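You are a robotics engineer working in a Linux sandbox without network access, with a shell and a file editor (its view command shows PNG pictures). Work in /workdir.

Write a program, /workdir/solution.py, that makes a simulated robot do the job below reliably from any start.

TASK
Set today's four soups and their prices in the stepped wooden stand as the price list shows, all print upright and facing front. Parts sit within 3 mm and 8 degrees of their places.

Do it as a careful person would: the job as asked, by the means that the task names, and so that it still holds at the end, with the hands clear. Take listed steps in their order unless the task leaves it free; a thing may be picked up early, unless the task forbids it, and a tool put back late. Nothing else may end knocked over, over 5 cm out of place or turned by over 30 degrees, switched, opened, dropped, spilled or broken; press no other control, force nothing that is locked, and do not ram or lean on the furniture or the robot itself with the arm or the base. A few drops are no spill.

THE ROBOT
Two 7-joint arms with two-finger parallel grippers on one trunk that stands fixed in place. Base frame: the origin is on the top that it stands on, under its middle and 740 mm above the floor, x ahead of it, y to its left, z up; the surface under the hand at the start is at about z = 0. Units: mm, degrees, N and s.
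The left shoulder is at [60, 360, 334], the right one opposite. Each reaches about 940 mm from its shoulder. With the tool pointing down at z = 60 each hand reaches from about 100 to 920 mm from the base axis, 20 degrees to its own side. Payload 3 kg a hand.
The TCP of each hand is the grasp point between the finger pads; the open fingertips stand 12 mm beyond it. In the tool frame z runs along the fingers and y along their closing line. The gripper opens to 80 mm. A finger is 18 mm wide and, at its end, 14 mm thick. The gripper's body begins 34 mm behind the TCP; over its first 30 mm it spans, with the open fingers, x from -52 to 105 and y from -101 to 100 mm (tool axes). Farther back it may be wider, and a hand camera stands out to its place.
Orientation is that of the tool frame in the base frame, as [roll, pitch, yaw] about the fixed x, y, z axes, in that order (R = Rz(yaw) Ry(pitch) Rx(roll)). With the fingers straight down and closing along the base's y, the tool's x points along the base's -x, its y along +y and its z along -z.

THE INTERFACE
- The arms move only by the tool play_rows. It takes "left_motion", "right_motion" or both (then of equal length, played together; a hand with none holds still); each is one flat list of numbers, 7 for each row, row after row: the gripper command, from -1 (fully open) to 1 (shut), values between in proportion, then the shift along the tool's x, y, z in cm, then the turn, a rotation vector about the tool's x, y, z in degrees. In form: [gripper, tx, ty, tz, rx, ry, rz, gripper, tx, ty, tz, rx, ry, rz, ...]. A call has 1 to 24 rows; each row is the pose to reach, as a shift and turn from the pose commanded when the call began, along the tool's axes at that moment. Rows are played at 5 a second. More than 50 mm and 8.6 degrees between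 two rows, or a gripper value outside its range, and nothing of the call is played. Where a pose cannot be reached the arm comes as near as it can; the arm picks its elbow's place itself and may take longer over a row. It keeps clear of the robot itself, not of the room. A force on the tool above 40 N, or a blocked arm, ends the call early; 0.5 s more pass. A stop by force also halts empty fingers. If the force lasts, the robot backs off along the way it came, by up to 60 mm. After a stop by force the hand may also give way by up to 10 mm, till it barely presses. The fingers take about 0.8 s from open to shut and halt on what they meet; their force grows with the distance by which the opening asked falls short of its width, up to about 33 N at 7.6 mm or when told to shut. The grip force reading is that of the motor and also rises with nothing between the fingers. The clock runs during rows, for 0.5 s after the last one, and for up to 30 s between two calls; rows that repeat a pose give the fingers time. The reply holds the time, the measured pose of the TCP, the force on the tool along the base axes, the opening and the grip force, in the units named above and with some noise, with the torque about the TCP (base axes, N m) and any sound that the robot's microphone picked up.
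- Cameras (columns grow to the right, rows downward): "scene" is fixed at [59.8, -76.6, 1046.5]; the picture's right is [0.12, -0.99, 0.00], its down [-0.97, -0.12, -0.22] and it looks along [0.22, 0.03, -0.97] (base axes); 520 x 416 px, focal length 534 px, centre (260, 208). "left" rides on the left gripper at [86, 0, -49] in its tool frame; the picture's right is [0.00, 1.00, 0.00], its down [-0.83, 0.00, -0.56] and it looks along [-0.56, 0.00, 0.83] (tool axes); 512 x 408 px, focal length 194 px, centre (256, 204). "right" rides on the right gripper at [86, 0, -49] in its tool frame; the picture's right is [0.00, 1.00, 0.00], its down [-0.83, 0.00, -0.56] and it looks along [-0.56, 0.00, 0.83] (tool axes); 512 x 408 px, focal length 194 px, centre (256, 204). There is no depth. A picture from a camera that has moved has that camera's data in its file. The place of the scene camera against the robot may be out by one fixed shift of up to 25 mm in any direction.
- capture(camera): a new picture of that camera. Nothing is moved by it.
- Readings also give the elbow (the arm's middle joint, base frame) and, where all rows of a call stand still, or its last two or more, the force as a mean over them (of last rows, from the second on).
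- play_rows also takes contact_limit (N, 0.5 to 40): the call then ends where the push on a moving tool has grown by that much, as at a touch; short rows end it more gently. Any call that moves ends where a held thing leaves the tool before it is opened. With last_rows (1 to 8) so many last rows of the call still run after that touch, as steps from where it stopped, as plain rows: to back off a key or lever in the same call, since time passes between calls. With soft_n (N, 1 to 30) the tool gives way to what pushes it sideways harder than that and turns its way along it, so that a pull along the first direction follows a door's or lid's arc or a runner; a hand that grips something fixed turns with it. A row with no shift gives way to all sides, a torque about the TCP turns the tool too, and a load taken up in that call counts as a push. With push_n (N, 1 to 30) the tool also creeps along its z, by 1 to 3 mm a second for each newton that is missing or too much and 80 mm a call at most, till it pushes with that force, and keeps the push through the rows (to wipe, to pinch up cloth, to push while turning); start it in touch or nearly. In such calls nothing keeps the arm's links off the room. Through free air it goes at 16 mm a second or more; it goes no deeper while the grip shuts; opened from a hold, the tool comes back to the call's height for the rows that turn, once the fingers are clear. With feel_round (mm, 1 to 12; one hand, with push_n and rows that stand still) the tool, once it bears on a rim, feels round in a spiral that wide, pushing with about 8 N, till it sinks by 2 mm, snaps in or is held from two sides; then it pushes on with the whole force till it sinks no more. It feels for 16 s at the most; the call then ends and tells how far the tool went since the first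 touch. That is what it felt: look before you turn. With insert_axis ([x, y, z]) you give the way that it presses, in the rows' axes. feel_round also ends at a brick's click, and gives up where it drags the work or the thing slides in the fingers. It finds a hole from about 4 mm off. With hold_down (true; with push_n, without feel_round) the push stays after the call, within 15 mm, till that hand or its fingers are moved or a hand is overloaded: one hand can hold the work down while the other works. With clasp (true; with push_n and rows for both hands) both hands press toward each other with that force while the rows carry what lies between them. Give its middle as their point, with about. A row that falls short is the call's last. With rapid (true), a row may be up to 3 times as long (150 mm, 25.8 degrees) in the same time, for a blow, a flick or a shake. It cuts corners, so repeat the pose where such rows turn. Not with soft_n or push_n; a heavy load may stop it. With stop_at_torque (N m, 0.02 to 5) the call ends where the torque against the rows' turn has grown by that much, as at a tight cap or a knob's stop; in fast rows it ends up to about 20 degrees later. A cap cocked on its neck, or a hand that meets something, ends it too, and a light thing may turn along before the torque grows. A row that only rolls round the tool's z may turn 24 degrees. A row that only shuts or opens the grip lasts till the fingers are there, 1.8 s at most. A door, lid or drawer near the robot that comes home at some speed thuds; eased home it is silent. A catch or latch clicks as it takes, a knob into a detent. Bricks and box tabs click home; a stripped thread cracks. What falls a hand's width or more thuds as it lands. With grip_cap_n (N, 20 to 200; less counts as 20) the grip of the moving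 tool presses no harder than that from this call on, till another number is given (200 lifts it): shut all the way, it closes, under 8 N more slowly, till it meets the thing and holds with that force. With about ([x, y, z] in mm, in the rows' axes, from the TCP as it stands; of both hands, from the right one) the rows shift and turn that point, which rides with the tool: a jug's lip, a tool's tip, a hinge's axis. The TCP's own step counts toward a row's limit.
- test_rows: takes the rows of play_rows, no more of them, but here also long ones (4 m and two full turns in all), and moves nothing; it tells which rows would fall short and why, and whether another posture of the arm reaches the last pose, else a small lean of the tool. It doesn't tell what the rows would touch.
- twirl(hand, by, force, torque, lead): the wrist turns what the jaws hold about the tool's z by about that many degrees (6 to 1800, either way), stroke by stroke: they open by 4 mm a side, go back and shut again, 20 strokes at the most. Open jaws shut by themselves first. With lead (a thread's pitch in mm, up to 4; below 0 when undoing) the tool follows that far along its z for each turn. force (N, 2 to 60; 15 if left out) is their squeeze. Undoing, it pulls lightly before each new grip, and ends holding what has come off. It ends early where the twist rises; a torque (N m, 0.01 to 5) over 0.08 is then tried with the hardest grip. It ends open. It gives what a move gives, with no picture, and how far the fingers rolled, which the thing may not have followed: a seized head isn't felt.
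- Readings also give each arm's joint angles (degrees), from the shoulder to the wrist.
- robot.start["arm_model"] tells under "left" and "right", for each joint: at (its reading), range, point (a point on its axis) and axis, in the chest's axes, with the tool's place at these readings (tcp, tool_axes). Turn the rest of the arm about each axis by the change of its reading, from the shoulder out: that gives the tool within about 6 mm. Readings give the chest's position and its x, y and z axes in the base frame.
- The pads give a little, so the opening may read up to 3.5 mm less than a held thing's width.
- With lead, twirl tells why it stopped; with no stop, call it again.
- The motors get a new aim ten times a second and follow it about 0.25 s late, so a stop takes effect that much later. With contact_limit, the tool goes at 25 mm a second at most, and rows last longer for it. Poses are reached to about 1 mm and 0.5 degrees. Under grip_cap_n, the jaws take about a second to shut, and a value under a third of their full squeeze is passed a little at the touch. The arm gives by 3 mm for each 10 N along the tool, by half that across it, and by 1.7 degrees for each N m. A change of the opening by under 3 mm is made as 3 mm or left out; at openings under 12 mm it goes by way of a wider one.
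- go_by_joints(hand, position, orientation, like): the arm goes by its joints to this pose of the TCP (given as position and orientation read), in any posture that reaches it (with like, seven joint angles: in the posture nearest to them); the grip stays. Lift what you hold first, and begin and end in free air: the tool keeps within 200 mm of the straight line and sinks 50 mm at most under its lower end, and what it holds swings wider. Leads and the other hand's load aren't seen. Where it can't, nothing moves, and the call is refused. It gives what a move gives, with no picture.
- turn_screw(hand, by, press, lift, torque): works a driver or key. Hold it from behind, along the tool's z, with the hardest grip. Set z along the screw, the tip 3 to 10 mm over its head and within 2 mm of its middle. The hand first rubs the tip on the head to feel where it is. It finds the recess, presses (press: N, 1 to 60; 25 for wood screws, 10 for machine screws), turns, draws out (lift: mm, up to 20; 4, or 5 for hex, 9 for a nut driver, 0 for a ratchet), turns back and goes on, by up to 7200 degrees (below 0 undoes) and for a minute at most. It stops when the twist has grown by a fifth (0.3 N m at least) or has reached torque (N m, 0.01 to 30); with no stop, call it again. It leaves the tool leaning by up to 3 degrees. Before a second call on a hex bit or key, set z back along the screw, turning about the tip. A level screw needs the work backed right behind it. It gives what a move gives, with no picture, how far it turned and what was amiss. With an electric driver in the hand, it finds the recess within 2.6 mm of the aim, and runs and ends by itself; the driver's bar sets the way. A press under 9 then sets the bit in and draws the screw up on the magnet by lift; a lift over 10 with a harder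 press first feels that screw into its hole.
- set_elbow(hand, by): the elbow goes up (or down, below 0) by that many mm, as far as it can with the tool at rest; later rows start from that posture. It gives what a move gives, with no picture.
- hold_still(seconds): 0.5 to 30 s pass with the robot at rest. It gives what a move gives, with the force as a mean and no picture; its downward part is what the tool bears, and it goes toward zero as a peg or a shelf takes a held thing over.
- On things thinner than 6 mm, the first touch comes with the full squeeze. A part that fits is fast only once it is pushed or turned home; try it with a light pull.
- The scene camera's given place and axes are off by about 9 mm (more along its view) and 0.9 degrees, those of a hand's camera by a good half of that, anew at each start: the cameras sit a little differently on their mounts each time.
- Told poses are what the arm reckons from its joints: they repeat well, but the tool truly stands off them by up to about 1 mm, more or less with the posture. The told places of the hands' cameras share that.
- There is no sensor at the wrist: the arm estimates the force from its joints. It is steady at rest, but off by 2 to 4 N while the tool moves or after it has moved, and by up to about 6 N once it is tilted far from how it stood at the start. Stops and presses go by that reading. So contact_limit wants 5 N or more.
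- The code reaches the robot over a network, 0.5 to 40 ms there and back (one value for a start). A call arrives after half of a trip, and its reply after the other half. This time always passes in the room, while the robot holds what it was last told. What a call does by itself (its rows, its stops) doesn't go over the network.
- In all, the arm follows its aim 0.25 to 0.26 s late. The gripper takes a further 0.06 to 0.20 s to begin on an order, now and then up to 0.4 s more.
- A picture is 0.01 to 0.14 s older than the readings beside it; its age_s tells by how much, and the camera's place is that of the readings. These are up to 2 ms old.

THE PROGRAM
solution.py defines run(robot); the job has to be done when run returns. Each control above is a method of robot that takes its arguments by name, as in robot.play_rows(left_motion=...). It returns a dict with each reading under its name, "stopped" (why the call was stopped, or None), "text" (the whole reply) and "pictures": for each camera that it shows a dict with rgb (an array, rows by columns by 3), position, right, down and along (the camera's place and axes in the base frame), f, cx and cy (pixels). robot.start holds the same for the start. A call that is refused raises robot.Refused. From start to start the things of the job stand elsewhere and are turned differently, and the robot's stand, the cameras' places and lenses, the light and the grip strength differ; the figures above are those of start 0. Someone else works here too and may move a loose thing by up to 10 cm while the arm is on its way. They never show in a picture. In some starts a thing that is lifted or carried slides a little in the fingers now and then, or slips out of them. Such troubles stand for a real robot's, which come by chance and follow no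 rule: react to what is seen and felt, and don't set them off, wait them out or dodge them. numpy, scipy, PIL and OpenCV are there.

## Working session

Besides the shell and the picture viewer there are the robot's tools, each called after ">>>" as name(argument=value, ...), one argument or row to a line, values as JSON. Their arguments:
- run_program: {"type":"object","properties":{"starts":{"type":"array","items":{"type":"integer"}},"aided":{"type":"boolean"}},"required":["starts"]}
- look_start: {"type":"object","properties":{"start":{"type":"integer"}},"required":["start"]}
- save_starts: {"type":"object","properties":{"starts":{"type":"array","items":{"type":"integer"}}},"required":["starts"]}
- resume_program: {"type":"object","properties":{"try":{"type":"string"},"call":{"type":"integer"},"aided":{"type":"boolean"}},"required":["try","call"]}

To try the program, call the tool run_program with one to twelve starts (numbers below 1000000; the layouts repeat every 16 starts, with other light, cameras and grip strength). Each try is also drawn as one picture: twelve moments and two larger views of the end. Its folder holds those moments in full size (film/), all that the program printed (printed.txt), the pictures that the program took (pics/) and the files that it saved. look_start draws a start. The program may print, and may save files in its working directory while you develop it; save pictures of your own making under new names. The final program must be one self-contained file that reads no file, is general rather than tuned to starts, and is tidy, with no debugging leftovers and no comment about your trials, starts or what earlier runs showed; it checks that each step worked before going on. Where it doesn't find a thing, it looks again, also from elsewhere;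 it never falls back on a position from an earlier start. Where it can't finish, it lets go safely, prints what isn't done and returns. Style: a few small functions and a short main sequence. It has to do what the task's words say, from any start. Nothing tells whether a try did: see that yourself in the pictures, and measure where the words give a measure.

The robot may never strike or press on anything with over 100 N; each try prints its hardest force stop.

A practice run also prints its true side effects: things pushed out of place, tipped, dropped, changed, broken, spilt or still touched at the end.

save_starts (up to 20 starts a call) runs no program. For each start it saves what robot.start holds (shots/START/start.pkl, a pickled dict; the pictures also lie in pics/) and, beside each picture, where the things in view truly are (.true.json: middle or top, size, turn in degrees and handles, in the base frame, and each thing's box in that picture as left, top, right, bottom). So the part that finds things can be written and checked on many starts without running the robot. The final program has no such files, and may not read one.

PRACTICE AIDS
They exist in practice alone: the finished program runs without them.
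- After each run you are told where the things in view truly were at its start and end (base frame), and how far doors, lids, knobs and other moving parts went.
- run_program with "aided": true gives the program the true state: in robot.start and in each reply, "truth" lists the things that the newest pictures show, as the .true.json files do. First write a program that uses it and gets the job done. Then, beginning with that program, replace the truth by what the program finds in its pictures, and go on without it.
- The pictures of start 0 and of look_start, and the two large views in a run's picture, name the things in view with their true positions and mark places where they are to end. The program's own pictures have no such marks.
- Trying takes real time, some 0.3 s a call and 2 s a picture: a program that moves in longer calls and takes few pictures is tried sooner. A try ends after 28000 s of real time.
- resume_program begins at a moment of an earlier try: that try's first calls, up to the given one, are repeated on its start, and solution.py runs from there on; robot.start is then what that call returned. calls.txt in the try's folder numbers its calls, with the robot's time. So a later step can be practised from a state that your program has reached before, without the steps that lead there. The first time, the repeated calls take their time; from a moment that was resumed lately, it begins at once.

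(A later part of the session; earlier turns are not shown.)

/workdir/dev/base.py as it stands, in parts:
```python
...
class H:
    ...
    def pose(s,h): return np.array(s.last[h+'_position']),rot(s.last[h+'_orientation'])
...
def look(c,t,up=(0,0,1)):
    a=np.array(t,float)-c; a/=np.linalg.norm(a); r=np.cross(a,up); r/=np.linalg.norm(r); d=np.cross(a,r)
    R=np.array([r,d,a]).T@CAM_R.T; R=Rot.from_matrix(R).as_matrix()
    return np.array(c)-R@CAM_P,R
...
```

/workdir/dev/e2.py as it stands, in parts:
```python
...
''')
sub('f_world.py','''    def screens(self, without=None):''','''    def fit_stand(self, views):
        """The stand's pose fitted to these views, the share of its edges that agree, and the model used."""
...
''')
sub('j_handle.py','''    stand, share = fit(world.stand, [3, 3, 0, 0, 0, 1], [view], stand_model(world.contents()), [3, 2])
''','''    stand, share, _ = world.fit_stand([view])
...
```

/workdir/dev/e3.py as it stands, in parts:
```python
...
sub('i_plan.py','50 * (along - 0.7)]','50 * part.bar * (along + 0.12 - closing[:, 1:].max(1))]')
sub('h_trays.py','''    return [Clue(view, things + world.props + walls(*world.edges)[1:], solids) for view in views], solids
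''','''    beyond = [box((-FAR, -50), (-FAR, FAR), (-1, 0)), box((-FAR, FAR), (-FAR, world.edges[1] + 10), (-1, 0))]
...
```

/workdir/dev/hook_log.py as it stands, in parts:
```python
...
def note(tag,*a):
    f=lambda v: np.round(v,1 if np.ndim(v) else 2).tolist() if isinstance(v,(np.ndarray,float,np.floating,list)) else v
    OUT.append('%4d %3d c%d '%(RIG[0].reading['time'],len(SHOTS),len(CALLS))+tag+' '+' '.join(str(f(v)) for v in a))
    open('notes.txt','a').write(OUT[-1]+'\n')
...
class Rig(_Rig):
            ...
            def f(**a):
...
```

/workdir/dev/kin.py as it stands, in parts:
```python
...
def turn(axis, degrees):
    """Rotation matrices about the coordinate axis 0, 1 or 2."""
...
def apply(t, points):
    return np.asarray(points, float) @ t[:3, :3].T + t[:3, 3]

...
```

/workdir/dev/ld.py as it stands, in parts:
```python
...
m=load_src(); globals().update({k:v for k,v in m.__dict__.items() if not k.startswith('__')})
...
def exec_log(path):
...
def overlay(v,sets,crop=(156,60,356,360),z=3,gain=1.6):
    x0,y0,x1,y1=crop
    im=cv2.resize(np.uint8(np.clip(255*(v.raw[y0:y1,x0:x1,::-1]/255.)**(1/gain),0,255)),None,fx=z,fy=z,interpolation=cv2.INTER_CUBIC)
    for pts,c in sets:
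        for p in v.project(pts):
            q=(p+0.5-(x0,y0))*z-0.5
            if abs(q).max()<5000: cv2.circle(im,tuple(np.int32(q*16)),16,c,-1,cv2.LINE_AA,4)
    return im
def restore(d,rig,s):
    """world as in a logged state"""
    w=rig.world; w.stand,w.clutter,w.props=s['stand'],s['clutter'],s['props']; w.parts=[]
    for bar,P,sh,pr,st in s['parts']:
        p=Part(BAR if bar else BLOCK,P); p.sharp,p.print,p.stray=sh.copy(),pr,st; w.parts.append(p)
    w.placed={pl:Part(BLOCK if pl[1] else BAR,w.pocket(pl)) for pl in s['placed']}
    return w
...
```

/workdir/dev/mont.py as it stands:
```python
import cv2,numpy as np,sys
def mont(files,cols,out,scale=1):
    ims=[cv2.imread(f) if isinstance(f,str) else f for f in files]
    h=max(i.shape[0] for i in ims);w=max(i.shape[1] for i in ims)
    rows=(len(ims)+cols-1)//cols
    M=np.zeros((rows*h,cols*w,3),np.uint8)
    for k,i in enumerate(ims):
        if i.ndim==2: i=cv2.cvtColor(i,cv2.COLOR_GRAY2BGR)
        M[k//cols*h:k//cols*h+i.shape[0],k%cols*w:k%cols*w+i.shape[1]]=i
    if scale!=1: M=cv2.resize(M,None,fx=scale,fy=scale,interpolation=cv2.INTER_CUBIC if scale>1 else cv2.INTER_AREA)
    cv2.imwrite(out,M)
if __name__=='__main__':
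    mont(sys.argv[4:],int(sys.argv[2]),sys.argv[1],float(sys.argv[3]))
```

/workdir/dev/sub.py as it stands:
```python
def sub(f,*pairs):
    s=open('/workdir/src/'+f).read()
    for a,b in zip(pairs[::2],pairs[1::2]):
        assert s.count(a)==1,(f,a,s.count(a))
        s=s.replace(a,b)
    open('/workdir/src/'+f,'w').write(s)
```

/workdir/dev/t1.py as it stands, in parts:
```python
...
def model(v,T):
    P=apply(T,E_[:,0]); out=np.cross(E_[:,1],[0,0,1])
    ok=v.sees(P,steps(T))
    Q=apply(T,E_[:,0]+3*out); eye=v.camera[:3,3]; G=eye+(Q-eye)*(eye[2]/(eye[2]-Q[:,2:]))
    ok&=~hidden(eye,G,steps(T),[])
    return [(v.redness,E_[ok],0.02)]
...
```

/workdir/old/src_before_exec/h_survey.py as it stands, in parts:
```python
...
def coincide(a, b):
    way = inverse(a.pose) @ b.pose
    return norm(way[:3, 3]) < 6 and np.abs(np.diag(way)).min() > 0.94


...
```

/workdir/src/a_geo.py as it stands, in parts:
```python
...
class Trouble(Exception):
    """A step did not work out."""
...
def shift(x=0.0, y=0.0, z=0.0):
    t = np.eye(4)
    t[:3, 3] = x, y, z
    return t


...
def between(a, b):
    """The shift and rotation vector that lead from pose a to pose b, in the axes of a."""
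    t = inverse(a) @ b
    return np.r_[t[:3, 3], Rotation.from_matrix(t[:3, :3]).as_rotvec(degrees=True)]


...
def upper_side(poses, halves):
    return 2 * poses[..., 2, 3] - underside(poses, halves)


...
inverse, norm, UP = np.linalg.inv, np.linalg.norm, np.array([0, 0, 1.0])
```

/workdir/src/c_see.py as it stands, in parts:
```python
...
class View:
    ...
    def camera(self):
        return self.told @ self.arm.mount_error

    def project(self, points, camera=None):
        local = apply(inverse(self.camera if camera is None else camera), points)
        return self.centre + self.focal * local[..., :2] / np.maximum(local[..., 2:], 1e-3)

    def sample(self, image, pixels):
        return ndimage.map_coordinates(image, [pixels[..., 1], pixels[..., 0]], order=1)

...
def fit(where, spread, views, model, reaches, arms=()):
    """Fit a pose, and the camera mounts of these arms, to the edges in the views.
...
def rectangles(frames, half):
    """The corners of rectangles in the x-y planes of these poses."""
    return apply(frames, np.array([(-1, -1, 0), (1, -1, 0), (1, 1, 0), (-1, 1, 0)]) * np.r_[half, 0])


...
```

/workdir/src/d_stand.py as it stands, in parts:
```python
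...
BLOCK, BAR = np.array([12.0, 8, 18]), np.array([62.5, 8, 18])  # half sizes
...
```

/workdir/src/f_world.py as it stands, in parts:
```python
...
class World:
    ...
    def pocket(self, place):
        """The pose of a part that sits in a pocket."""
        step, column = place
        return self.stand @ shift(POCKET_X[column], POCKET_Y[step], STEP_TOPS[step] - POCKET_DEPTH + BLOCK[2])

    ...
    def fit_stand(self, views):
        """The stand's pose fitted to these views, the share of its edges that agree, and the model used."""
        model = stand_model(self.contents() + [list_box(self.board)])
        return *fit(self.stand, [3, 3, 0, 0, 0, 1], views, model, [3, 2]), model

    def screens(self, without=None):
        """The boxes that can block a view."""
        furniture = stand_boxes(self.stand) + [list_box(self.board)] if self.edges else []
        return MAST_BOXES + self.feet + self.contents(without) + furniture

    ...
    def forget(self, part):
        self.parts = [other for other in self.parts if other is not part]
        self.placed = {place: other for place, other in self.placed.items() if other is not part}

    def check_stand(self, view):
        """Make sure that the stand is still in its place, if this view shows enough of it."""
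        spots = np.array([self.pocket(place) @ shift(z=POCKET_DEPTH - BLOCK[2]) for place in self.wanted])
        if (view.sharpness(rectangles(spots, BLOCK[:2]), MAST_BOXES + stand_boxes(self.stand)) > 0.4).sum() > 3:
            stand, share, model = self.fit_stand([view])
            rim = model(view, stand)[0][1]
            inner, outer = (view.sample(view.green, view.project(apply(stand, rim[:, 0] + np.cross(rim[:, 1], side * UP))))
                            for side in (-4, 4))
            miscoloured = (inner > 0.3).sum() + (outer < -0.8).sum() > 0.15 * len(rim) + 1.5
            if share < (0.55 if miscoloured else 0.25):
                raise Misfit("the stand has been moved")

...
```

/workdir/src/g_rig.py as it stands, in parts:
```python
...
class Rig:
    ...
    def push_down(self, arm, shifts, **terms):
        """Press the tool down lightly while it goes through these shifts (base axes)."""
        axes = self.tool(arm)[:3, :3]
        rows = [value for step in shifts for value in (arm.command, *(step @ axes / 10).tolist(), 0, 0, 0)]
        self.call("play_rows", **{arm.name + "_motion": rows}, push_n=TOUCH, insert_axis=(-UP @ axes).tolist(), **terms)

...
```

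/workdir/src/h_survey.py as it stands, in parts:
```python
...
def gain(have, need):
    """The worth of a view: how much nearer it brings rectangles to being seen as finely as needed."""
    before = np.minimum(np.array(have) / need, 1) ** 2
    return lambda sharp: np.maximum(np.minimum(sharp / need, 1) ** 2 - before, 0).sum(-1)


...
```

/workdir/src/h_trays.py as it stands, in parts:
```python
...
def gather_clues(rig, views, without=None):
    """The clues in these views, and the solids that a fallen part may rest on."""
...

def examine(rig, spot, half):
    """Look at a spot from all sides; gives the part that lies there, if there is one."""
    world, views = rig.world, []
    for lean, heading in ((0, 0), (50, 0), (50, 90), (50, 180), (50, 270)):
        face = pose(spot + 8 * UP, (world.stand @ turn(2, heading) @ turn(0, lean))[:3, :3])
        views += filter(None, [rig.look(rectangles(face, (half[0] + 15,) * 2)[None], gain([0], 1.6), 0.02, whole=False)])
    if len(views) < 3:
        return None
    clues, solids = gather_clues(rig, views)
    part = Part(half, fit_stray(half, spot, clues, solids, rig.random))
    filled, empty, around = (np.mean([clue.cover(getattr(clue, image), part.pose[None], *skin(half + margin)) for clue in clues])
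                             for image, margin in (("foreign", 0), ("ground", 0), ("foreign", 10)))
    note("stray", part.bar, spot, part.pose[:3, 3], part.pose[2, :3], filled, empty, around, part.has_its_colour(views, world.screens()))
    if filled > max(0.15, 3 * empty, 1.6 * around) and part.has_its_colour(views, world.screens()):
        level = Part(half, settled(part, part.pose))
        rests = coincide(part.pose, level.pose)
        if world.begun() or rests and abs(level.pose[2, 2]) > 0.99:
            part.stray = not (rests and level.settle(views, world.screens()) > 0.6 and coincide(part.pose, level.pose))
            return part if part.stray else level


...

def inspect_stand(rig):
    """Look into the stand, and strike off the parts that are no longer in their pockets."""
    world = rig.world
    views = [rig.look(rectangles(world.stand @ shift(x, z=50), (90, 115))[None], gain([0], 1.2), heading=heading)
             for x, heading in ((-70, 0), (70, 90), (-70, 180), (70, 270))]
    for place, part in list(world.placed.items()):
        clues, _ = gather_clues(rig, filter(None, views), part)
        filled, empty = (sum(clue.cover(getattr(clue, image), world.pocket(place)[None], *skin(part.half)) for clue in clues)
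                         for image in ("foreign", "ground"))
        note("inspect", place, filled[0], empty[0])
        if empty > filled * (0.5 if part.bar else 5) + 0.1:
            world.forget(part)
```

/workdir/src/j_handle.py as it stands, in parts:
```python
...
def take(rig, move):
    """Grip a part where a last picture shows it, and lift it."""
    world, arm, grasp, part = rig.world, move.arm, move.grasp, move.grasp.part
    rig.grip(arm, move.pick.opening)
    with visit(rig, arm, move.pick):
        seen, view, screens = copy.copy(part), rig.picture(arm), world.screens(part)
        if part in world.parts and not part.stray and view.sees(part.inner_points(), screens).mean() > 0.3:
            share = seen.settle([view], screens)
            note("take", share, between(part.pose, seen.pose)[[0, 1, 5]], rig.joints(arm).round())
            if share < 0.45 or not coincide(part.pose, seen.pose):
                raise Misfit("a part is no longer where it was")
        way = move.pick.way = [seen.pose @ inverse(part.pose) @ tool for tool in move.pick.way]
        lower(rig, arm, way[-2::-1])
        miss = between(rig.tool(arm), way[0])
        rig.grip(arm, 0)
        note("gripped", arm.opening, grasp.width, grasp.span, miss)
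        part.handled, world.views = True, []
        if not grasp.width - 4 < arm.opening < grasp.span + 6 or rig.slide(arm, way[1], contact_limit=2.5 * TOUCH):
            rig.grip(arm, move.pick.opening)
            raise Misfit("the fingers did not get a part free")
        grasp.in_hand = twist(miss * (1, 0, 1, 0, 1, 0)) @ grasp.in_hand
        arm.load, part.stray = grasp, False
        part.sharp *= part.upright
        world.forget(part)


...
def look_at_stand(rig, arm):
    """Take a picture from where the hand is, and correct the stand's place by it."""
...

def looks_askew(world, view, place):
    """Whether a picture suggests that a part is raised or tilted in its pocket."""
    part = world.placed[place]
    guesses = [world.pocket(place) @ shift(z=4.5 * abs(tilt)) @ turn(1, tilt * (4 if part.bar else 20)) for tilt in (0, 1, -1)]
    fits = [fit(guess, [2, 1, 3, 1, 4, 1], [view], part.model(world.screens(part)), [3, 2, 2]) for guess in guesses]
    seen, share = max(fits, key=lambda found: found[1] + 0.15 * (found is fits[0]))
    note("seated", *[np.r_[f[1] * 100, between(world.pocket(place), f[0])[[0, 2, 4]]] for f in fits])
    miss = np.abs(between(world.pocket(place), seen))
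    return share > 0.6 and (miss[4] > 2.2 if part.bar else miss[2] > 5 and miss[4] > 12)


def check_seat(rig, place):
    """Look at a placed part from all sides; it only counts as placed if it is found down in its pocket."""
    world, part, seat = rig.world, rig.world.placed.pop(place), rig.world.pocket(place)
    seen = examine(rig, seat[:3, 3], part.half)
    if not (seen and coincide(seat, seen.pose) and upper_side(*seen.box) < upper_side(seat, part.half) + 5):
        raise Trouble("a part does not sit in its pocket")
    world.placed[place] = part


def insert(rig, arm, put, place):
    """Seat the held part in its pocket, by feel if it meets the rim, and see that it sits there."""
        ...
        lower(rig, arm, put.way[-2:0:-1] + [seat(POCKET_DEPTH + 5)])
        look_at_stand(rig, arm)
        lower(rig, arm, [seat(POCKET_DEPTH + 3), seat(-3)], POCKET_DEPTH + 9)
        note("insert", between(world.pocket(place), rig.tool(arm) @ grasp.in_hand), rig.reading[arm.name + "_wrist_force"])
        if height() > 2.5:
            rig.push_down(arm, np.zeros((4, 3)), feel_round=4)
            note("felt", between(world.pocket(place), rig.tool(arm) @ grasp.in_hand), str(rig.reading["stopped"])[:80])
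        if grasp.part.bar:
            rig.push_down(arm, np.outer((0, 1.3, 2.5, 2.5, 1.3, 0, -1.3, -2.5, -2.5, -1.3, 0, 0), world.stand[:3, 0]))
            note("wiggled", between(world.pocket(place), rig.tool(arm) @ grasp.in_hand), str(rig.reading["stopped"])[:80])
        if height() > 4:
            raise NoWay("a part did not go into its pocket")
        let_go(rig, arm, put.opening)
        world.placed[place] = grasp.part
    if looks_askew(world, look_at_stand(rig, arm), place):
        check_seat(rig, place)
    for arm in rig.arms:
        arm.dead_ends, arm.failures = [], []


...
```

```bash
cd /workdir/dev; cat > t136.py <<'E'
# extract the final round's views of each run
from ld import *
import os
out={}
for path in sorted(glob.glob('/workdir/runs/03[45]_start*')):
    if '137' in path: continue
    d=pickle.load(open(path+'/log.pkl','rb'))
    s=[s for s in d['states'] if s['kind']=='survey'][-1]
    n=int([l for l in open(path+'/notes.txt') if 'inspect' in l][-1].split()[1])
    first={h:[x for x in d['shots'] if x['name']==h][0] for h in('left','right')}
    d['shots']=list(first.values())+d['shots'][n-4:n]+d['shots'][s['first']:n-4]+d['shots'][n:]; d['calls']=[]; d['states']=[s]
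    o='/workdir/dev/ends/'+path.split('start')[1]; os.makedirs(o,exist_ok=True); pickle.dump(d,open(o+'/log.pkl','wb')); print(path,len(d['shots']))
E
timeout 400 python t136.py | tail -3; cat > t137.py <<'E'
from ld import *
for path in sorted(glob.glob('/workdir/dev/ends/*')):
    d,rig,w,view=exec_log(path); restore(d,rig,d['states'][0]); V=[view(i) for i in range(2,6)]; t0=time.time()
    st,sh,_=w.fit_stand(V); print(path[-3:],'stand',round(sh,2),between(w.stand,st)[[0,1,5]],[ (v.arm.name[0],apply(inverse(st),v.camera[:3,3]).round().tolist()) for v in V]); w.stand=st
    for place,part in sorted(w.placed.items()):
        if not part.bar: continue
        seat=w.pocket(place)
        guesses=[seat@shift(z=4.5*abs(t))@turn(1,t*(4 if part.bar else 20)) for t in(0,1,-1)]
        fits=[fit(g,[2,1,3,1,4,1],V,part.model(w.screens(part)),[3,2,2]) for g in guesses]
        print('  ',place,*[np.r_[f[1]*100,between(seat,f[0])[[0,2,4]]].round(1) for f in fits])
E
timeout 500 python t137.py | cut -c1-200
```

```text
/workdir/runs/035_start157 13
/workdir/runs/035_start167 12
/workdir/runs/035_start169 15
143 stand 0.84 [ 0.63 -0.28  0.06] [('l', [-39.0, -2.0, 313.0]), ('l', [153.0, -19.0, 401.0]), ('l', [2.0, -9.0, 356.0]), ('l', [203.0, -14.0, 355.0])]
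   (0, 0) [96.4 -0.7 -1.2 -0.5] [96.1 -0.7 -0.5 -0.1] [96.5 -0.6 -0.8 -0.4]
   (1, 0) [100.   -0.5  -0.2   0.4] [98.2 -0.5  0.8  1.1] [99.3 -0.4  0.4  0.6]
   (2, 0) [98.2  0.4 -0.4 -0.1] [97.4  0.2  0.8  0.9] [89.9  0.1  3.7 -0.4]
   (3, 0) [84.8 -0.3 -0.7  0.1] [83.9 -0.3 -0.3  0.3] [85.5 -0.3 -0.4  0.1]
145 stand 0.87 [-0.01  0.05  0.  ] [('r', [12.0, -23.0, 350.0]), ('l', [-20.0, -0.0, 328.0]), ('r', [-70.0, -10.0, 435.0]), ('l', [146.0, -17.0, 387.0])]
   (0, 0) [97.8 -0.7 -0.1 -0.1] [97.5 -0.6  0.6  0.1] [95.9  0.4  2.6 -2.8]
   (1, 0) [98.8 -0.1  0.8  0.5] [93.9 -0.8  4.   3.6] [95.4  1.   3.7 -2.6]
   (2, 0) [98.8  0.1  0.4  0.6] [94.8 -0.2  3.4  2.6] [91.5  1.2  4.2 -2.8]
   (3, 0) [90.6 -0.8 -0.7  0.7] [90.4 -0.6 -0.3  0.8] [90.6 -0.6 -0.2  0.6]
147 stand 0.94 [ 0.06 -0.12  0.08] [('r', [39.0, -4.0, 307.0]), ('l', [-38.0, -19.0, 382.0]), ('l', [-78.0, -5.0, 352.0]), ('l', [166.0, -34.0, 420.0])]
   (0, 0) [98.7 -0.1 -0.2 -0.7] [98.  -0.   0.3 -0.5] [98.   0.1  0.2 -0.8]
   (1, 0) [92.4  0.5 -0.4 -0.5] [94.8  0.4  3.9  2.1] [90.3  1.   2.3 -3.4]
   (2, 0) [93.1 -0.5 -1.  -0.4] [93.4 -0.5 -0.8 -0.3] [84.7  0.7  3.7 -4.5]
   (3, 0) [97.2  0.3 -0.8 -0.3] [96.8  0.3 -0.6 -0.3] [96.8  0.4 -0.7 -0.3]
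148 stand 0.91 [-0.62  0.1   0.06] [('l', [-114.0, -26.0, 395.0]), ('l', [53.0, -11.0, 388.0]), ('l', [-5.0, -17.0, 364.0]), ('r', [-62.0, -11.0, 354.0])]
   (0, 0) [99.7 -0.2  0.5  0.4] [98.9 -0.1  1.2  0.7] [98.3 -0.   1.4 -0.4]
   (1, 0) [97.4  0.2  0.9  0.2] [96.5  0.2  1.9  1.1] [96.8  0.3  2.  -0.8]
   (2, 0) [97.5  0.1  1.1 -0.3] [97.6  0.1  2.4  0.3] [97.3  0.2  2.3 -1. ]
   (3, 0) [98.3 -0.3  0.2  0.1] [97.2 -0.2  0.6  0.3] [97.5 -0.2  0.7 -0.2]
149 stand 0.87 [-0.37  0.78  0.14] [('r', [-74.0, -17.0, 372.0]), ('l', [187.0, -8.0, 313.0]), ('l', [-35.0, -60.0, 428.0]), ('l', [100.0, -22.0, 339.0])]
   (0, 0) [95.2  0.1 -1.1 -0.3] [95.2  0.  -0.1  0.4] [95.2  0.2 -0.6 -0.3]
   (1, 0) [98.2 -0.7 -1.2 -0.5] [98.2 -0.7 -0.5  0. ] [98.2 -0.6 -0.8 -0.4]
   (2, 0) [95.7 -0.5 -0.3  0.2] [95.7 -0.5 -0.1  0.2] [96.  -0.5 -0.1  0.1]
   (3, 0) [88.1 -0.3 -0.2 -0.1] [88.1 -0.3 -0.  -0. ] [88.3 -0.2 -0.  -0.1]
151 stand 0.84 [ 0.47 -0.1  -0.18] [('r', [-58.0, -4.0, 309.0]), ('l', [127.0, -12.0, 357.0]), ('l', [10.0, -23.0, 345.0]), ('l', [-106.0, -4.0, 370.0])]
   (0, 0) [76.9 -0.7 -0.3 -0.1] [76.9 -0.7 -0.  -0. ] [76.7 -0.6  0.1 -0.5]
   (1, 0) [84.7 -0.8 -0.1 -0.3] [85.  -0.7  0.3 -0.2] [83.7 -0.6  0.8 -1.2]
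   (2, 0) [77.8 -1.  -0.1 -0.3] [77.5 -1.   0.1 -0.4] [76.9 -0.9  0.6 -1.1]
   (3, 0) [77.2 -1.1 -0.3 -0.4] [77.5 -1.1 -0.2 -0.4] [78.1 -1.   0.1 -0.8]
152 stand 0.93 [ 0.13  0.32 -0.12] [('l', [-180.0, -6.0, 327.0]), ('l', [17.0, -21.0, 357.0]), ('r', [-83.0, -9.0, 338.0]), ('l', [99.0, -5.0, 348.0])]
   (0, 0) [96.1 -0.1 -0.7  0.4] [96.4 -0.2 -0.3  0.6] [96.1 -0.1 -0.3  0.2]
   (1, 0) [100.   -0.2  -0.3   0.4] [99.4 -0.4  0.7  1.1] [100.   -0.1   0.2   0.1]
   (2, 0) [99.7 -0.2 -0.1  0.5] [98.1 -0.6  1.   1.4] [99.7 -0.2  0.4  0.4]
   (3, 0) [98.3 -0.3 -0.3  0.1] [98.6 -0.4  0.   0.4] [98.6 -0.3 -0.1  0.1]
153 stand 0.87 [-1.28  1.36  0.29] [('r', [-229.0, -18.0, 372.0]), ('l', [58.0, -21.0, 350.0]), ('l', [-7.0, -15.0, 352.0]), ('r', [3.0, -26.0, 390.0])]
   (0, 0) [98.6  0.4 -2.4 -0.7] [95.6  0.4 -1.6  0. ] [98.3  0.6 -1.3 -1.3]
   (1, 0) [97.3  0.5 -2.1 -0. ] [87.6 -0.6  3.2  4.9] [85.4  2.4  4.4 -5.2]
   (2, 0) [98.4  0.2 -2.4 -0.9] [95.5  0.1 -1.5  0.2] [98.1  0.2 -2.1 -1.1]
   (3, 0) [90.9 -0.2 -2.3 -0.9] [91.2 -0.2 -2.1 -0.8] [91.2 -0.1 -2.2 -1. ]
155 stand 0.89 [-0.28 -0.06 -0.1 ] [('r', [113.0, -20.0, 447.0]), ('l', [-3.0, -18.0, 364.0]), ('r', [0.0, -22.0, 447.0]), ('r', [87.0, -7.0, 335.0])]
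   (0, 0) [96.  -0.3 -0.5 -0.4] [96.  -0.1 -0.  -0.4] [96.3 -0.   0.2 -0.8]
   (1, 0) [99.7  0.9  2.8 -3.9] [98.6  1.2  3.6 -4.1] [98.3  1.2  3.7 -4.3]
   (2, 0) [99.7 -0.2 -0.3 -0.5] [100.   -0.1   0.1  -0.5] [99.7 -0.   0.2 -0.7]
   (3, 0) [99.   0.  -0.1 -0.4] [99.   0.1  0.2 -0.4] [99.   0.2  0.3 -0.6]
157 stand 0.93 [ 0.17  0.22 -0.11] [('l', [26.0, -10.0, 338.0]), ('l', [204.0, -22.0, 362.0]), ('l', [147.0, -2.0, 364.0]), ('r', [-132.0, -13.0, 338.0])]
   (0, 0) [99.4 -1.1 -1.1 -0.1] [99.4 -1.  -1.  -0.1] [99.4 -1.  -0.9 -0.2]
   (1, 0) [99.7 -0.9 -0.8 -0.2] [99.7 -0.8 -0.6 -0.1] [99.7 -0.8 -0.6 -0.2]
   (2, 0) [99.7 -1.  -0.7 -0.2] [99.7 -0.9 -0.5 -0.2] [100.   -0.9  -0.5  -0.3]
   (3, 0) [98.8 -1.1 -0.6 -0.2] [98.8 -1.1 -0.5 -0.2] [98.8 -1.1 -0.5 -0.2]
167 stand 0.9 [-0.28 -0.73  0.05] [('l', [78.0, -9.0, 339.0]), ('l', [123.0, -11.0, 362.0]), ('r', [23.0, -23.0, 364.0]), ('r', [95.0, -33.0, 398.0])]
   (0, 0) [99.7 -0.5 -1.2  0.2] [99.7 -0.3 -0.6  0.1] [99.4 -0.1 -0.2 -0.3]
   (1, 0) [99.2 -0.2 -0.2  0. ] [99.2  0.2  0.6 -0.1] [99.2  0.5  1.  -0.5]
   (2, 0) [98.9 -0.5 -0.6  0. ] [98.9 -0.2  0.  -0.1] [98.9  0.   0.5 -0.5]
   (3, 0) [97.5 -0.5 -0.4 -0.2] [96.7 -0.2  0.2 -0.4] [96.7  0.1  0.7 -0.7]
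169 stand 0.92 [-0.04  0.07  0.09] [('r', [-226.0, -17.0, 380.0]), ('l', [52.0, -22.0, 352.0]), ('l', [-3.0, -22.0, 348.0]), ('r', [-56.0, -8.0, 322.0])]
   (0, 0) [99.7 -0.2 -0.7 -0.2] [99.7 -0.3 -0.1  0. ] [99.7 -0.2  0.1 -0.5]
   (1, 0) [100.   -0.3  -0.4  -0.1] [100.   -0.2   0.   -0.1] [98.6 -0.   0.5 -0.9]
   (2, 0) [99.2 -0.5 -0.2 -0.1] [98.1 -0.5  0.1  0.1] [98.6 -0.4  0.2 -0.3]
   (3, 0) [97.2 -0.5 -0.4 -0.1] [97.2 -0.5 -0.2  0. ] [97.2 -0.5 -0.1 -0.3]
```

```bash
cd /workdir/dev; cat > t138.py <<'E'
from ld import *
import re,ast
B=[];K=[]
for f in sorted(glob.glob('/workdir/runs/03[45]_start*/notes.txt')):
    bar=False
    for l in open(f):
        if '==' in l: bar=', 0)' in l
        if 'seated' in l: (B if bar else K).append([ast.literal_eval(x) for x in re.findall(r'\[.*?\]',l)])
B=np.array(B);K=np.array(K)
print(len(B),np.sort(abs(B[:,0,3]))[-12:],np.sort(B[:,0,0])[:5],np.sort(B[:,0,2])[-8:]); print(len(K),np.percentile(K[:,0],[0,2,50,98,100],axis=0))
R=[]
for path in sorted(glob.glob('/workdir/dev/ends/*')):
    d,rig,w,view=exec_log(path); restore(d,rig,d['states'][0]); V=[view(i) for i in range(2,6)]; t0=time.time()
    st,sh,_=w.fit_stand(V); w.stand=st
    for place,part in sorted(w.placed.items()):
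        if part.bar: continue
        seat=w.pocket(place); row=[]
        for fake in (np.eye(4),shift(z=-9),inverse(shift(z=4.5)@turn(1,20)),inverse(shift(z=4.5)@turn(1,-20))):
            s=seat@fake
            f=fit(s,[2,1,3,1,4,1],V,part.model(w.screens(part)[:-5]),[3,2,2]) if fake[2,3] else fit(s,[2,1,3,1,4,1],V,part.model(w.screens(part)),[3,2,2])
            row.append(np.r_[f[1]*100,between(s,f[0])[[0,2,4]]])
        R.append(row)
R=np.array(R)
for k in range(4): print(np.percentile(R[:,k],[0,2,10,50,90,98,100],axis=0).T.round(1))
E
timeout 500 python t138.py | cut -c1-200
```

```text
50 [0.6 0.8 0.8 0.8 0.9 0.9 0.9 0.9 1.  1.  1.  2. ] [94.3 95.9 96.7 97.8 98.9] [0.4 0.8 0.8 0.9 0.9 1.3 1.7 3. ]
175 [[ 37.5   -1.    -1.7   -2.1 ]
 [ 46.2   -0.55  -1.35  -1.6 ]
 [ 72.5    0.    -0.2    0.2 ]
 [100.     0.6    1.05   2.25]
 [100.     0.7    1.5    3.2 ]]
[[35.7 37.  45.6 66.7 78.4 84.7 88.5]
 [-1.3 -1.  -0.4  0.2  0.7  1.1  1.4]
 [-2.2 -2.1 -1.6 -0.4  0.7  1.4  3.3]
 [-3.  -2.2 -1.4 -0.1  1.3  2.2  2.4]]
[[34.8 42.2 47.2 65.1 78.2 83.  88.4]
 [-1.7 -1.3 -0.7  0.4  1.3  1.7  2.5]
 [-1.6 -0.4  1.4  5.7  7.8  8.5  9. ]
 [-4.4 -3.7 -1.9  0.4  2.1  3.6  4.5]]
[[29.5 34.2 41.1 50.  61.4 69.3 72.4]
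 [-3.3 -3.  -2.7 -1.6  0.6  1.9  3. ]
 [-3.2 -2.  -0.1  1.9  3.8  5.9  7.9]
 [-5.4 -4.7 -3.5 -0.1  4.5  8.2 11.5]]
[[29.3 36.5 41.7 52.  64.5 71.2 85.4]
 [-2.5 -2.  -0.1  1.4  2.6  3.3  3.5]
 [-2.4 -1.5  0.7  2.2  3.9  6.   7. ]
 [-9.4 -6.5 -3.2  0.6  3.7  5.1  7.6]]
```

```bash
cd /workdir/dev; cat > e1.py <<'E'
from sub import sub
sub('j_handle.py','''def looks_askew(world, view, place):
    """Whether a picture suggests that a part is raised or tilted in its pocket."""
    part = world.placed[place]
    guesses = [world.pocket(place) @ shift(z=4.5 * abs(tilt)) @ turn(1, tilt * (4 if part.bar else 20)) for tilt in (0, 1, -1)]
    fits = [fit(guess, [2, 1, 3, 1, 4, 1], [view], part.model(world.screens(part)), [3, 2, 2]) for guess in guesses]
    seen, share = max(fits, key=lambda found: found[1] + 0.15 * (found is fits[0]))
    note("seated", *[np.r_[f[1] * 100, between(world.pocket(place), f[0])[[0, 2, 4]]] for f in fits])
    miss = np.abs(between(world.pocket(place), seen))
    return share > 0.6 and (miss[4] > 2.2 if part.bar else miss[2] > 5 and miss[4] > 12)


def check_seat(rig, place):
    """Look at a placed part from all sides; it only counts as placed if it is found down in its pocket."""
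    world, part, seat = rig.world, rig.world.placed.pop(place), rig.world.pocket(place)
    seen = examine(rig, seat[:3, 3], part.half)
    if not (seen and coincide(seat, seen.pose) and upper_side(*seen.box) < upper_side(seat, part.half) + 5):
        raise Trouble("a part does not sit in its pocket")
    world.placed[place] = part


''','',
'''            rig.push_down(arm, np.outer((0, 1.3, 2.5, 2.5, 1.3, 0, -1.3, -2.5, -2.5, -1.3, 0, 0), world.stand[:3, 0]))
''','''            wiggle = 1.25 * np.r_[0, 1, 2, 2, 1, 0, -1, -2, -2, -1, 0]
            draw = np.r_[1.5, 3, 3] * inverse(grasp.in_hand)[0, 3] / BAR[0]  # towards the held end, so that the other drops in
            rig.push_down(arm, np.outer(np.r_[wiggle, draw], world.stand[:3, 0]))
''',
'''    if looks_askew(world, look_at_stand(rig, arm), place):
        check_seat(rig, place)
''','''    check_seat(rig, place, [look_at_stand(rig, arm)])
''')
sub('h_trays.py','''def examine(rig, spot, half):
    """Look at a spot from all sides; gives the part that lies there, if there is one."""
    world, views = rig.world, []
    for lean, heading in ((0, 0), (50, 0), (50, 90), (50, 180), (50, 270)):
        face = pose(spot + 8 * UP, (world.stand @ turn(2, heading) @ turn(0, lean))[:3, :3])
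        views += filter(None, [rig.look(rectangles(face, (half[0] + 15,) * 2)[None], gain([0], 1.6), 0.02, whole=False)])
    if len(views) < 3:
''','''def circle(rig, spot, half):
    """Yields views of a spot from all sides."""
    for lean, heading in ((0, 0), (50, 0), (50, 90), (50, 180), (50, 270)):
        face = pose(spot + 8 * UP, (rig.world.stand @ turn(2, heading) @ turn(0, lean))[:3, :3])
        if view := rig.look(rectangles(face, (half[0] + 15,) * 2)[None], gain([0], 1.6), 0.02, whole=False):
            yield view


def examine(rig, spot, half):
    """Look at a spot from all sides; gives the part that lies there, if there is one."""
    world, views = rig.world, list(circle(rig, spot, half))
    if len(views) < 3:
''','''def inspect_stand(rig):
''','''def looks_askew(world, place, views):
    """Whether these views suggest that a part is raised or tilted in its pocket."""
    part, seat = world.placed[place], world.pocket(place)
    guesses = [seat] + [seat @ shift(z=4.5) @ turn(1, tilt) for tilt in (20, -20) if not part.bar]
    fits = [fit(guess, [2, 1, 3, 1, 4, 1], views, part.model(world.screens(part)), [3, 2, 2]) for guess in guesses]
    seen, share = max(fits, key=lambda found: found[1] + 0.15 * (found is fits[0]))
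    note("seated", place, len(views), *[np.r_[f[1] * 100, between(seat, f[0])[[0, 2, 4]]] for f in fits])
    rise, tilt = between(seat, seen)[[2, 4]]
    return share > 0.6 and (rise > 4.5 or part.bar and abs(tilt) > 1.4)


def check_seat(rig, place, views):
    """Strike off a part that looks askew in these views, and also from all sides."""
    world, part = rig.world, rig.world.placed[place]
    if looks_askew(world, place, views) and looks_askew(world, place, list(circle(rig, world.pocket(place)[:3, 3], part.half))):
        world.forget(part)
        raise Trouble("a part does not sit in its pocket")


def inspect_stand(rig):
''','''    for place, part in list(world.placed.items()):
        clues, _ = gather_clues(rig, filter(None, views), part)
''','''    views = list(filter(None, views))
    for place, part in list(world.placed.items()):
        clues, _ = gather_clues(rig, views, part)
''','''            world.forget(part)
''' if False else '''        if empty > filled * (0.5 if part.bar else 5) + 0.1:
            world.forget(part)
''','''        if empty > filled * (0.5 if part.bar else 5) + 0.1:
            world.forget(part)
        else:
            check_seat(rig, place, views)
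''')
E
python e1.py; cat > t139.py <<'E'
from ld import *
N=[]
m.note=lambda *a:N.append(a)
for path in sorted(glob.glob('/workdir/dev/ends/*')):
    d,rig,w,view=exec_log(path); restore(d,rig,d['states'][0]); V=[view(i) for i in range(2,6)]; t0=time.time()
    for place in w.placed:
        if looks_askew(w,place,V): print(path[-3:],N[-1])
print(time.time()-t0)
print(np.sort([abs(n[3][3]) for n in N if n[1][1]==0])[-6:],np.sort([n[3][2] for n in N])[-6:])
import re,ast
k=0
for f in sorted(glob.glob('/workdir/runs/03[45]_start*/notes.txt')):
    for l in open(f):
        if '==' in l: bar=', 0)' in l
        if 'seated' in l and not bar:
            F=np.array([ast.literal_eval(x) for x in re.findall(r'\[.*?\]',l)]); b=F[(F[:,0]+(15,0,0)).argmax()]
            if b[0]>60 and b[2]>4.5: print(f[-20:],l[:150].strip())
E
timeout 500 python t139.py | cut -c1-220; sed -n 1,131p ../src/h_survey.py | grep -n -A22 "def get_bearings"
```

```text
155 ('seated', (1, 0), 4, array([99.7 ,  0.57,  2.88, -3.93]))
0.9670073986053467
[0.67 0.69 0.71 0.92 0.94 3.93] [1.32 1.44 1.7  2.59 2.88 2.97]
4_start143/notes.txt 1019  93 c623 seated [45.0, 0.2, -0.3, -0.1] [61.2, 0.2, 4.8, 16.5] [50.0, -1.1, 4.3, -20.5]
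5_start153/notes.txt 745  68 c385 seated [62.5, 0.3, 0.2, 0.1] [70.0, 3.3, 3.0, 19.7] [77.6, -1.8, 6.5, -16.5]
120:def get_bearings(rig):
121-    """Look over the whole table afresh."""
122-    world = rig.world
123-    world.settled, world.views = False, []
124-    if not world.wanted:
125-        world.edges = None
126-    overlook(rig)
127-    if world.wanted:
128-        find_stand_again(rig)
129-    else:
130-        find_furniture(rig)
131-    world.settled = True
```

```bash
cd /workdir/dev; grep -B8 -A2 "c385 seated" ../runs/035_start153/notes.txt | grep -E "==|stray" | cut -c1-200; cat > t140.py <<'E'
from ld import *
m.note=print
d,rig,w,view=exec_log('/workdir/runs/035_start153')
s=[s for s in d['states'] if s['kind']=='examine' and s['first']>=68][0]; print(s['first'],s['n'])
sh=d['shots'][s['first']-1]; restore(d,rig,dict(s,placed=sh['placed'])); V=[view(i) for i in range(s['first'],s['n'])]
for place in w.placed: print(looks_askew(w,place,V))
E
timeout 300 python t140.py | cut -c1-220; for s in 153 169; do grep -B5 "did not stay" ../runs/035_start$s/notes.txt | cut -c1-170; grep -E "cannot go|STOP" ../runs/035_start$s/notes.txt | cut -c1-200; done; grep -v inspect ../runs/035_start157/notes.txt | grep -B5 -A3 -E "met something|been moved" | cut -c1-200
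```

```text
 699  64 c351 == (0, 4) left [424.7, -262.0] 40.6 0.6600000262260437
 773  73 c406 stray False [446.1, 336.9, 31.0] [445.6, 335.4, 30.2] [-0.0, 0.0, 1.0] 0.64 0.07 0.16 True
 773  73 c406 == (0, 3) left [432.3, -37.7] 47.05 0.8299999833106995
68 73
seated (0, 4) 5 [74.21 -1.22 -2.29  0.09] [33.77  1.3   4.58 16.64] [ 45.05   0.38   0.25 -20.72]
False
 850  80 c463 relay right [155.3, 283.4, 18.0] [-0.0, 0.0, 1.0] [425.0, -84.0, 18.0] 605.74 49.53
 856  81 c467 take 0.77 [0.7, -0.2, 8.0] [25.0, 37.0, 50.0, 126.0, -1.0, 2.0, -68.0]
 867  81 c474 gripped 15 16.0 34.72 [-0.5, -0.3, -0.3, -0.0, -0.0, -0.1]
 882  81 c483 set [-3.6, 0.1, -4.1]
 889  82 c489 stands [-1.4, -2.0, -0.0, -0.0, -0.0, 0.9]
 889  82 c489 !!Trouble a part did not stay where it was set down [426, -80, 156] run/persevere/work/fill_next/relay/set_down
 570  57 c275 !!NoWay the right arm cannot go down here [159, 270, 160] persevere/work/fill_next/relay/take/lower
 588  58 c283 !!NoWay the right arm cannot go down here [159, 217, 73] persevere/work/fill_next/relay/take/lower
 602  59 c291 !!NoWay the right arm cannot go down here [153, 268, 165] persevere/work/fill_next/relay/take/lower
 833  78 c449 !!NoWay the right arm cannot go down here [156, 274, 160] persevere/work/fill_next/relay/take/lower
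 841  79 c456 !!NoWay the right arm cannot go down here [161, 268, 155] persevere/work/fill_next/relay/take/lower
 850  80 c463 !!NoWay the right arm cannot go down here [148, 280, 165] persevere/work/fill_next/relay/take/lower
 592  54 c290 relay right [154.4, 281.9, 18.0] [0.0, -0.0, 1.0] [355.0, -119.0, 18.0] 632.36 45.5
 599  55 c294 take 0.84 [1.0, 0.4, 5.7] [30.0, 34.0, 46.0, 126.0, -1.0, 2.0, -61.0]
 610  55 c301 gripped 15 16.0 33.45 [-0.2, 0.9, 0.3, 0.3, 0.1, 0.1]
 627  55 c311 set [-0.2, 0.3, -0.8]
 634  56 c317 stands [-3.9, -2.5, -0.0, 0.0, 0.0, 21.6]
 634  56 c317 !!Trouble a part did not stay where it was set down [320, -156, 189] run/persevere/work/fill_next/relay/set_down
 561  51 c270 STOP play_rows stopped in row 11 (right hand): the force on the tool passed its limit at 40 N (the readings are fro [232.9, 360.0, 975.2] [201.7, -54.7, 36.7]
 592  54 c290 !!NoWay the right arm cannot go down here [155, 272, 158] persevere/work/fill_next/relay/take/lower
2895 217 c1461 aim 0.89 [-0.1, -0.6, 0.2]
2895 217 c1461 seated [100.0, -0.2, -0.2, 0.0] [100.0, -0.1, 0.1, -0.1] [100.0, 0.1, 0.4, -0.4]
2895 217 c1461 == (3, 4) right [178.0, -80.5] 346.68 0.7699999809265137
2909 218 c1468 take 0.88 [-0.4, 0.6, -1.8] [108.0, -20.0, -52.0, 166.0, -56.0, 28.0, 85.0]
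2913 218 c1472 STOP play_rows stopped in row 5 (right hand): the arm was blocked (arm near the robot's body); the commanded pose i [232.0, 359.7, 975.1] [183.7, -75.8, 56.8]
2915 218 c1472 !!Misfit the hand met something on its way down [184, -76, 57] persevere/work/fill_next/deliver/take/lower
3043 231 c1529 survey parts 8 placed 13 matched 5 of 5 clutter 36 unread 0 lying cpu 921
3043 231 c1529 relay left [178.0, -80.9, 18.0] [0.0, -0.0, 1.0] [215.0, -152.0, 18.0] 24.18 20.75
3081 232 c1536 take 1.0 [-0.4, 1.4, -0.4] [53.0, 3.0, 22.0, 146.0, -2.0, 31.0, -172.0]
--
3345 252 c1729 aim 0.86 [-0.1, -0.2, 0.1]
3345 252 c1729 seated [65.0, 0.2, -0.7, 0.4] [71.4, -0.0, 4.4, 15.7] [52.5, -1.1, 3.0, -21.2]
3345 252 c1729 == (3, 0) left [486.8, 500.1] 132.92 0.63
3358 253 c1736 take 1.0 [-0.2, 0.3, -0.1] [-22.0, 5.0, 2.0, 143.0, -0.0, 32.0, 33.0]
3366 253 c1741 gripped 16 16.0 16.0 [0.1, 0.1, 0.2, -0.0, -0.2, 0.2]
3374 254 c1747 !!Misfit the stand has been moved [230, 71, 153] fill_next/deliver/insert/look_at_stand/picture/check_stand
3385 254 c1752 set [-0.7, 0.1, 0.4]
3392 255 c1758 stands [-0.2, 0.3, -0.0, -0.0, -0.0, 0.0]
3507 266 c1805 survey parts 4 placed 17 matched 1 of 1 clutter 37 unread 0 lying cpu 1014
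```

```bash
cd /workdir/dev; cat > t141.py <<'E'
from ld import *
d,rig,w,view=exec_log('/workdir/runs/035_start157')
s=[s for s in d['states'] if s['kind']=='survey' and s['n']<=254][-1]
ims=[]
for i in [253]+[k for k in range(266,275) if d['shots'][k]['load']]:
    sh=d['shots'][i]; restore(d,rig,dict(s,placed=sh['placed'],stand=sh['stand'],parts=[])); v=view(i)
    stand,share,model=w.fit_stand([v]); M=model(v,stand); rim=M[0][1]
    inner, outer = (v.sample(v.green, v.project(apply(stand, rim[:, 0] + np.cross(rim[:, 1], side * UP)))) for side in (-4, 4))
    print(i,share,len(rim),len(M[1][1]),(inner>.3).sum(),(outer<-.8).sum(),between(w.stand,stand))
    ims.append(overlay(v,[(apply(stand,M[0][1][:,0]),(0,0,255)),(apply(stand,M[1][1][:,0]),(0,255,0))],(0,0,512,408),1.3,1.2))
cv2.imwrite('o.png',np.hstack(ims[:2]))
E
timeout 300 python t141.py | cut -c1-220
```

```text
253 0.0 4 0 0 0 [ 0. -0. -0.  0. -0.  0.]
267 0.9540229885057471 19 67 0 0 [-0.34 -0.02 -0.    0.   -0.    0.19]
268 0.9016393442622951 18 41 0 0 [ 0.03 -0.09 -0.    0.    0.   -0.01]
```

View /workdir/dev/o.png

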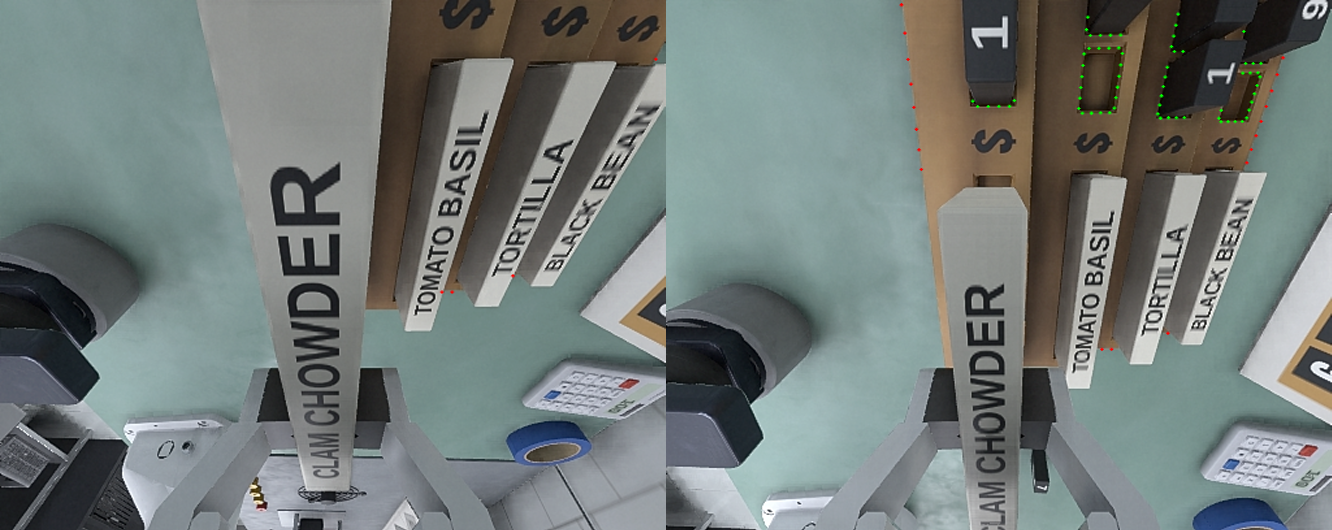

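```bash
cd /workdir/dev; cat > e1.py <<'E'
from sub import sub
sub('f_world.py','''            rim = model(view, stand)[0][1]
''','''            (_, rim, _), (_, pockets, _) = model(view, stand)
''','''            if share < (0.55 if miscoloured else 0.25):''','''            if share < (0.55 if miscoloured else 0.25 * (len(rim) + len(pockets) > 15)):''')
E
python e1.py; cd ..; sh final.sh; python dev/unused.py; wc -l solution.py; awk 'length>135' solution.py | wc -l; cat final.sh; sed -n 1,160p solution.py
```

```text
undefined set()
2116 lines; over 120: 69 over 140: 0 max 132
225 [(38, 'fit'), (37, 'route'), (35, 'rough_grasps'), (29, 'relay'), (29, 'insert'), (24, 'approach'), (22, 'take'), (21, 'viewpoints'), (20, '__init__'), (19, 'rate')]
2115 solution.py
0
cat src/*.py | grep -vE '^\s*note\(' > solution.py
python -m py_compile solution.py && rm -rf __pycache__
"""Sets the day's soups and prices in the stepped stand as the price list shows.

Lengths are in mm, angles in degrees, poses are 4 x 4 matrices in the base frame.
The frame of a part has x along its print, -y out of its front and z out of its top.
"""
import contextlib
import copy
import functools
import itertools
import warnings
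from types import SimpleNamespace

import cv2
import numpy as np
from scipy import ndimage
from scipy.optimize import linear_sum_assignment
from scipy.spatial.transform import Rotation


class Trouble(Exception):
    """A step did not work out."""


class Misfit(Trouble):
    """A hand found things otherwise than expected."""


class NoWay(Trouble):
    """An arm cannot get somewhere; nothing was touched."""


# ------------------------------------------------------------------ geometry

def turn(axis, degrees):
    """Poses turned about the coordinate axis 0, 1 or 2."""
    a = np.radians(np.asarray(degrees, float))
    i, j = (axis + 1) % 3, (axis + 2) % 3
    t = np.tile(np.eye(4), a.shape + (1, 1))
    t[..., i, i] = t[..., j, j] = np.cos(a)
    t[..., j, i], t[..., i, j] = np.sin(a), -np.sin(a)
    return t


def shift(x=0.0, y=0.0, z=0.0):
    t = np.eye(4)
    t[:3, 3] = x, y, z
    return t


def pose(position, axes):
    t = shift(*position)
    t[:3, :3] = axes
    return t


def twist(v):
    """The poses for shifts v[..., :3] and rotation vectors v[..., 3:]."""
    t = np.tile(np.eye(4), v.shape[:-1] + (1, 1))
    t[..., :3, 3], t[..., :3, :3] = v[..., :3], Rotation.from_rotvec(v[..., 3:], degrees=True).as_matrix()
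    return t


def between(a, b):
    """The shift and rotation vector that lead from pose a to pose b, in the axes of a."""
    t = inverse(a) @ b
    return np.r_[t[:3, 3], Rotation.from_matrix(t[:3, :3]).as_rotvec(degrees=True)]


def aligned(where, direction, pivot):
    """A pose turned about a point until the nearest of its axes lies along a direction; there may be many of both."""
    axes = np.r_[where[:3, :3].T, -where[:3, :3].T]
    normal = np.cross(axes[(direction @ axes.T).argmax(-1)], direction)
    lean = unit(normal) * np.degrees(np.arcsin(norm(normal, axis=-1, keepdims=True)))
    return twist(np.concatenate([pivot, lean], -1)) @ twist(np.concatenate([-pivot, 0 * lean], -1)) @ where


def yaw_of(where):
    """The direction of the first level axis of a pose."""
    x, y, _ = where[:3, 0 if abs(where[2, 0]) < 0.5 else 2]
    return np.degrees(np.arctan2(y, x))


def grid(*values):
    """All combinations of these values, one in each row."""
    return np.array(list(itertools.product(*values)), float)


def apply(t, points):
    return np.asarray(points, float) @ t[..., :3, :3].swapaxes(-1, -2) + (t[:3, 3] if t.ndim == 2 else t[..., None, :3, 3])


def unit(v):
    return v / np.maximum(norm(v, axis=-1, keepdims=True), 1e-9)


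def box(x, y, z, frame=np.eye(4)):
    """A box, as its middle's pose and its half sizes, from its three ranges in a frame."""
    ranges = np.array([x, y, z], float)
    return frame @ shift(*ranges.mean(1)), np.ptp(ranges, axis=1) / 2


def underside(poses, halves):
    """The heights of the lowest corners of boxes."""
    return poses[..., 2, 3] - (np.abs(poses[..., 2, :3]) * halves).sum(-1)


def upper_side(poses, halves):
    return 2 * poses[..., 2, 3] - underside(poses, halves)


def stack(boxes):
    return np.array([b[0] for b in boxes]), np.array([b[1] for b in boxes])


def point_gaps(points, poses, halves):
    """Signed distances from points (..., n, 3) to boxes (..., m): shape (..., n, m)."""
    offset = points[..., None, :, :] - poses[..., :, None, :3, 3]
    out = np.abs(offset @ poses[..., :3, :3]) - halves[:, None]
    return (norm(np.maximum(out, 0), axis=-1) + np.minimum(out.max(-1), 0)).swapaxes(-1, -2)


def box_gaps(poses, halves, obstacles, far=30.0):
    """For each set of moving boxes (n, k) the least gap of each box to the obstacles, up to far."""
    where, size = obstacles
    gaps = np.full(poses.shape[:2], far)
    rough = point_gaps(poses[..., :3, 3], where, size) - norm(halves, axis=1)[:, None]
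    n, k, m = np.nonzero(rough < far)
    a, b = poses[n, k, :3, :3].swapaxes(1, 2), where[m, :3, :3].swapaxes(1, 2)
    crossed = np.cross(a[:, :, None], b[:, None]).reshape(-1, 9, 3)
    crossed = np.where(norm(crossed, axis=2, keepdims=True) > 1e-3, unit(crossed), a[:, :1])
    axes = np.concatenate([a, b, crossed], 1)
    apart = np.abs(axes @ (poses[n, k, :3, 3] - where[m, :3, 3])[..., None])
    apart -= np.abs(axes @ a.swapaxes(1, 2)) @ halves[k, :, None] + np.abs(axes @ b.swapaxes(1, 2)) @ size[m, :, None]
    np.minimum.at(gaps, (n, k), apart.max(1)[:, 0])
    return gaps


def climb(poses, merit, reach, counts, random):
    """Improve poses by ever smaller random steps, going on with as many of the best as counts tell; best first."""
    merits = merit(poses)
    for count, scale in zip(map(int, counts), np.geomspace(1, 0.1, len(counts))):
        steps = random.normal(0, scale * np.array(reach), (900 // count, count, 6))
        steps[0] = 0
        tries = poses[np.argsort(-merits)[:count]] @ twist(steps.reshape(-1, 6)).reshape(-1, count, 4, 4)
        merits = merit(tries.reshape(-1, 4, 4)).reshape(-1, count)
        poses, merits = tries[merits.argmax(0), np.arange(count)], merits.max(0)
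    return poses[np.argsort(-merits)]


def first(items, count=None):
    return next(iter(items), None) if count is None else list(itertools.islice(items, count))


inverse, norm, UP = np.linalg.inv, np.linalg.norm, np.array([0, 0, 1.0])


# ------------------------------------------------------------------ the robot's body

JOINT_AXES = 2, 1, 2, 1, 2, 1, 2
UPPER_ARM, FOREARM, WRIST = np.array([82.5, 0, 316]), np.array([-82.5, 0, 384]), np.array([-88.0, 0, 207])
```

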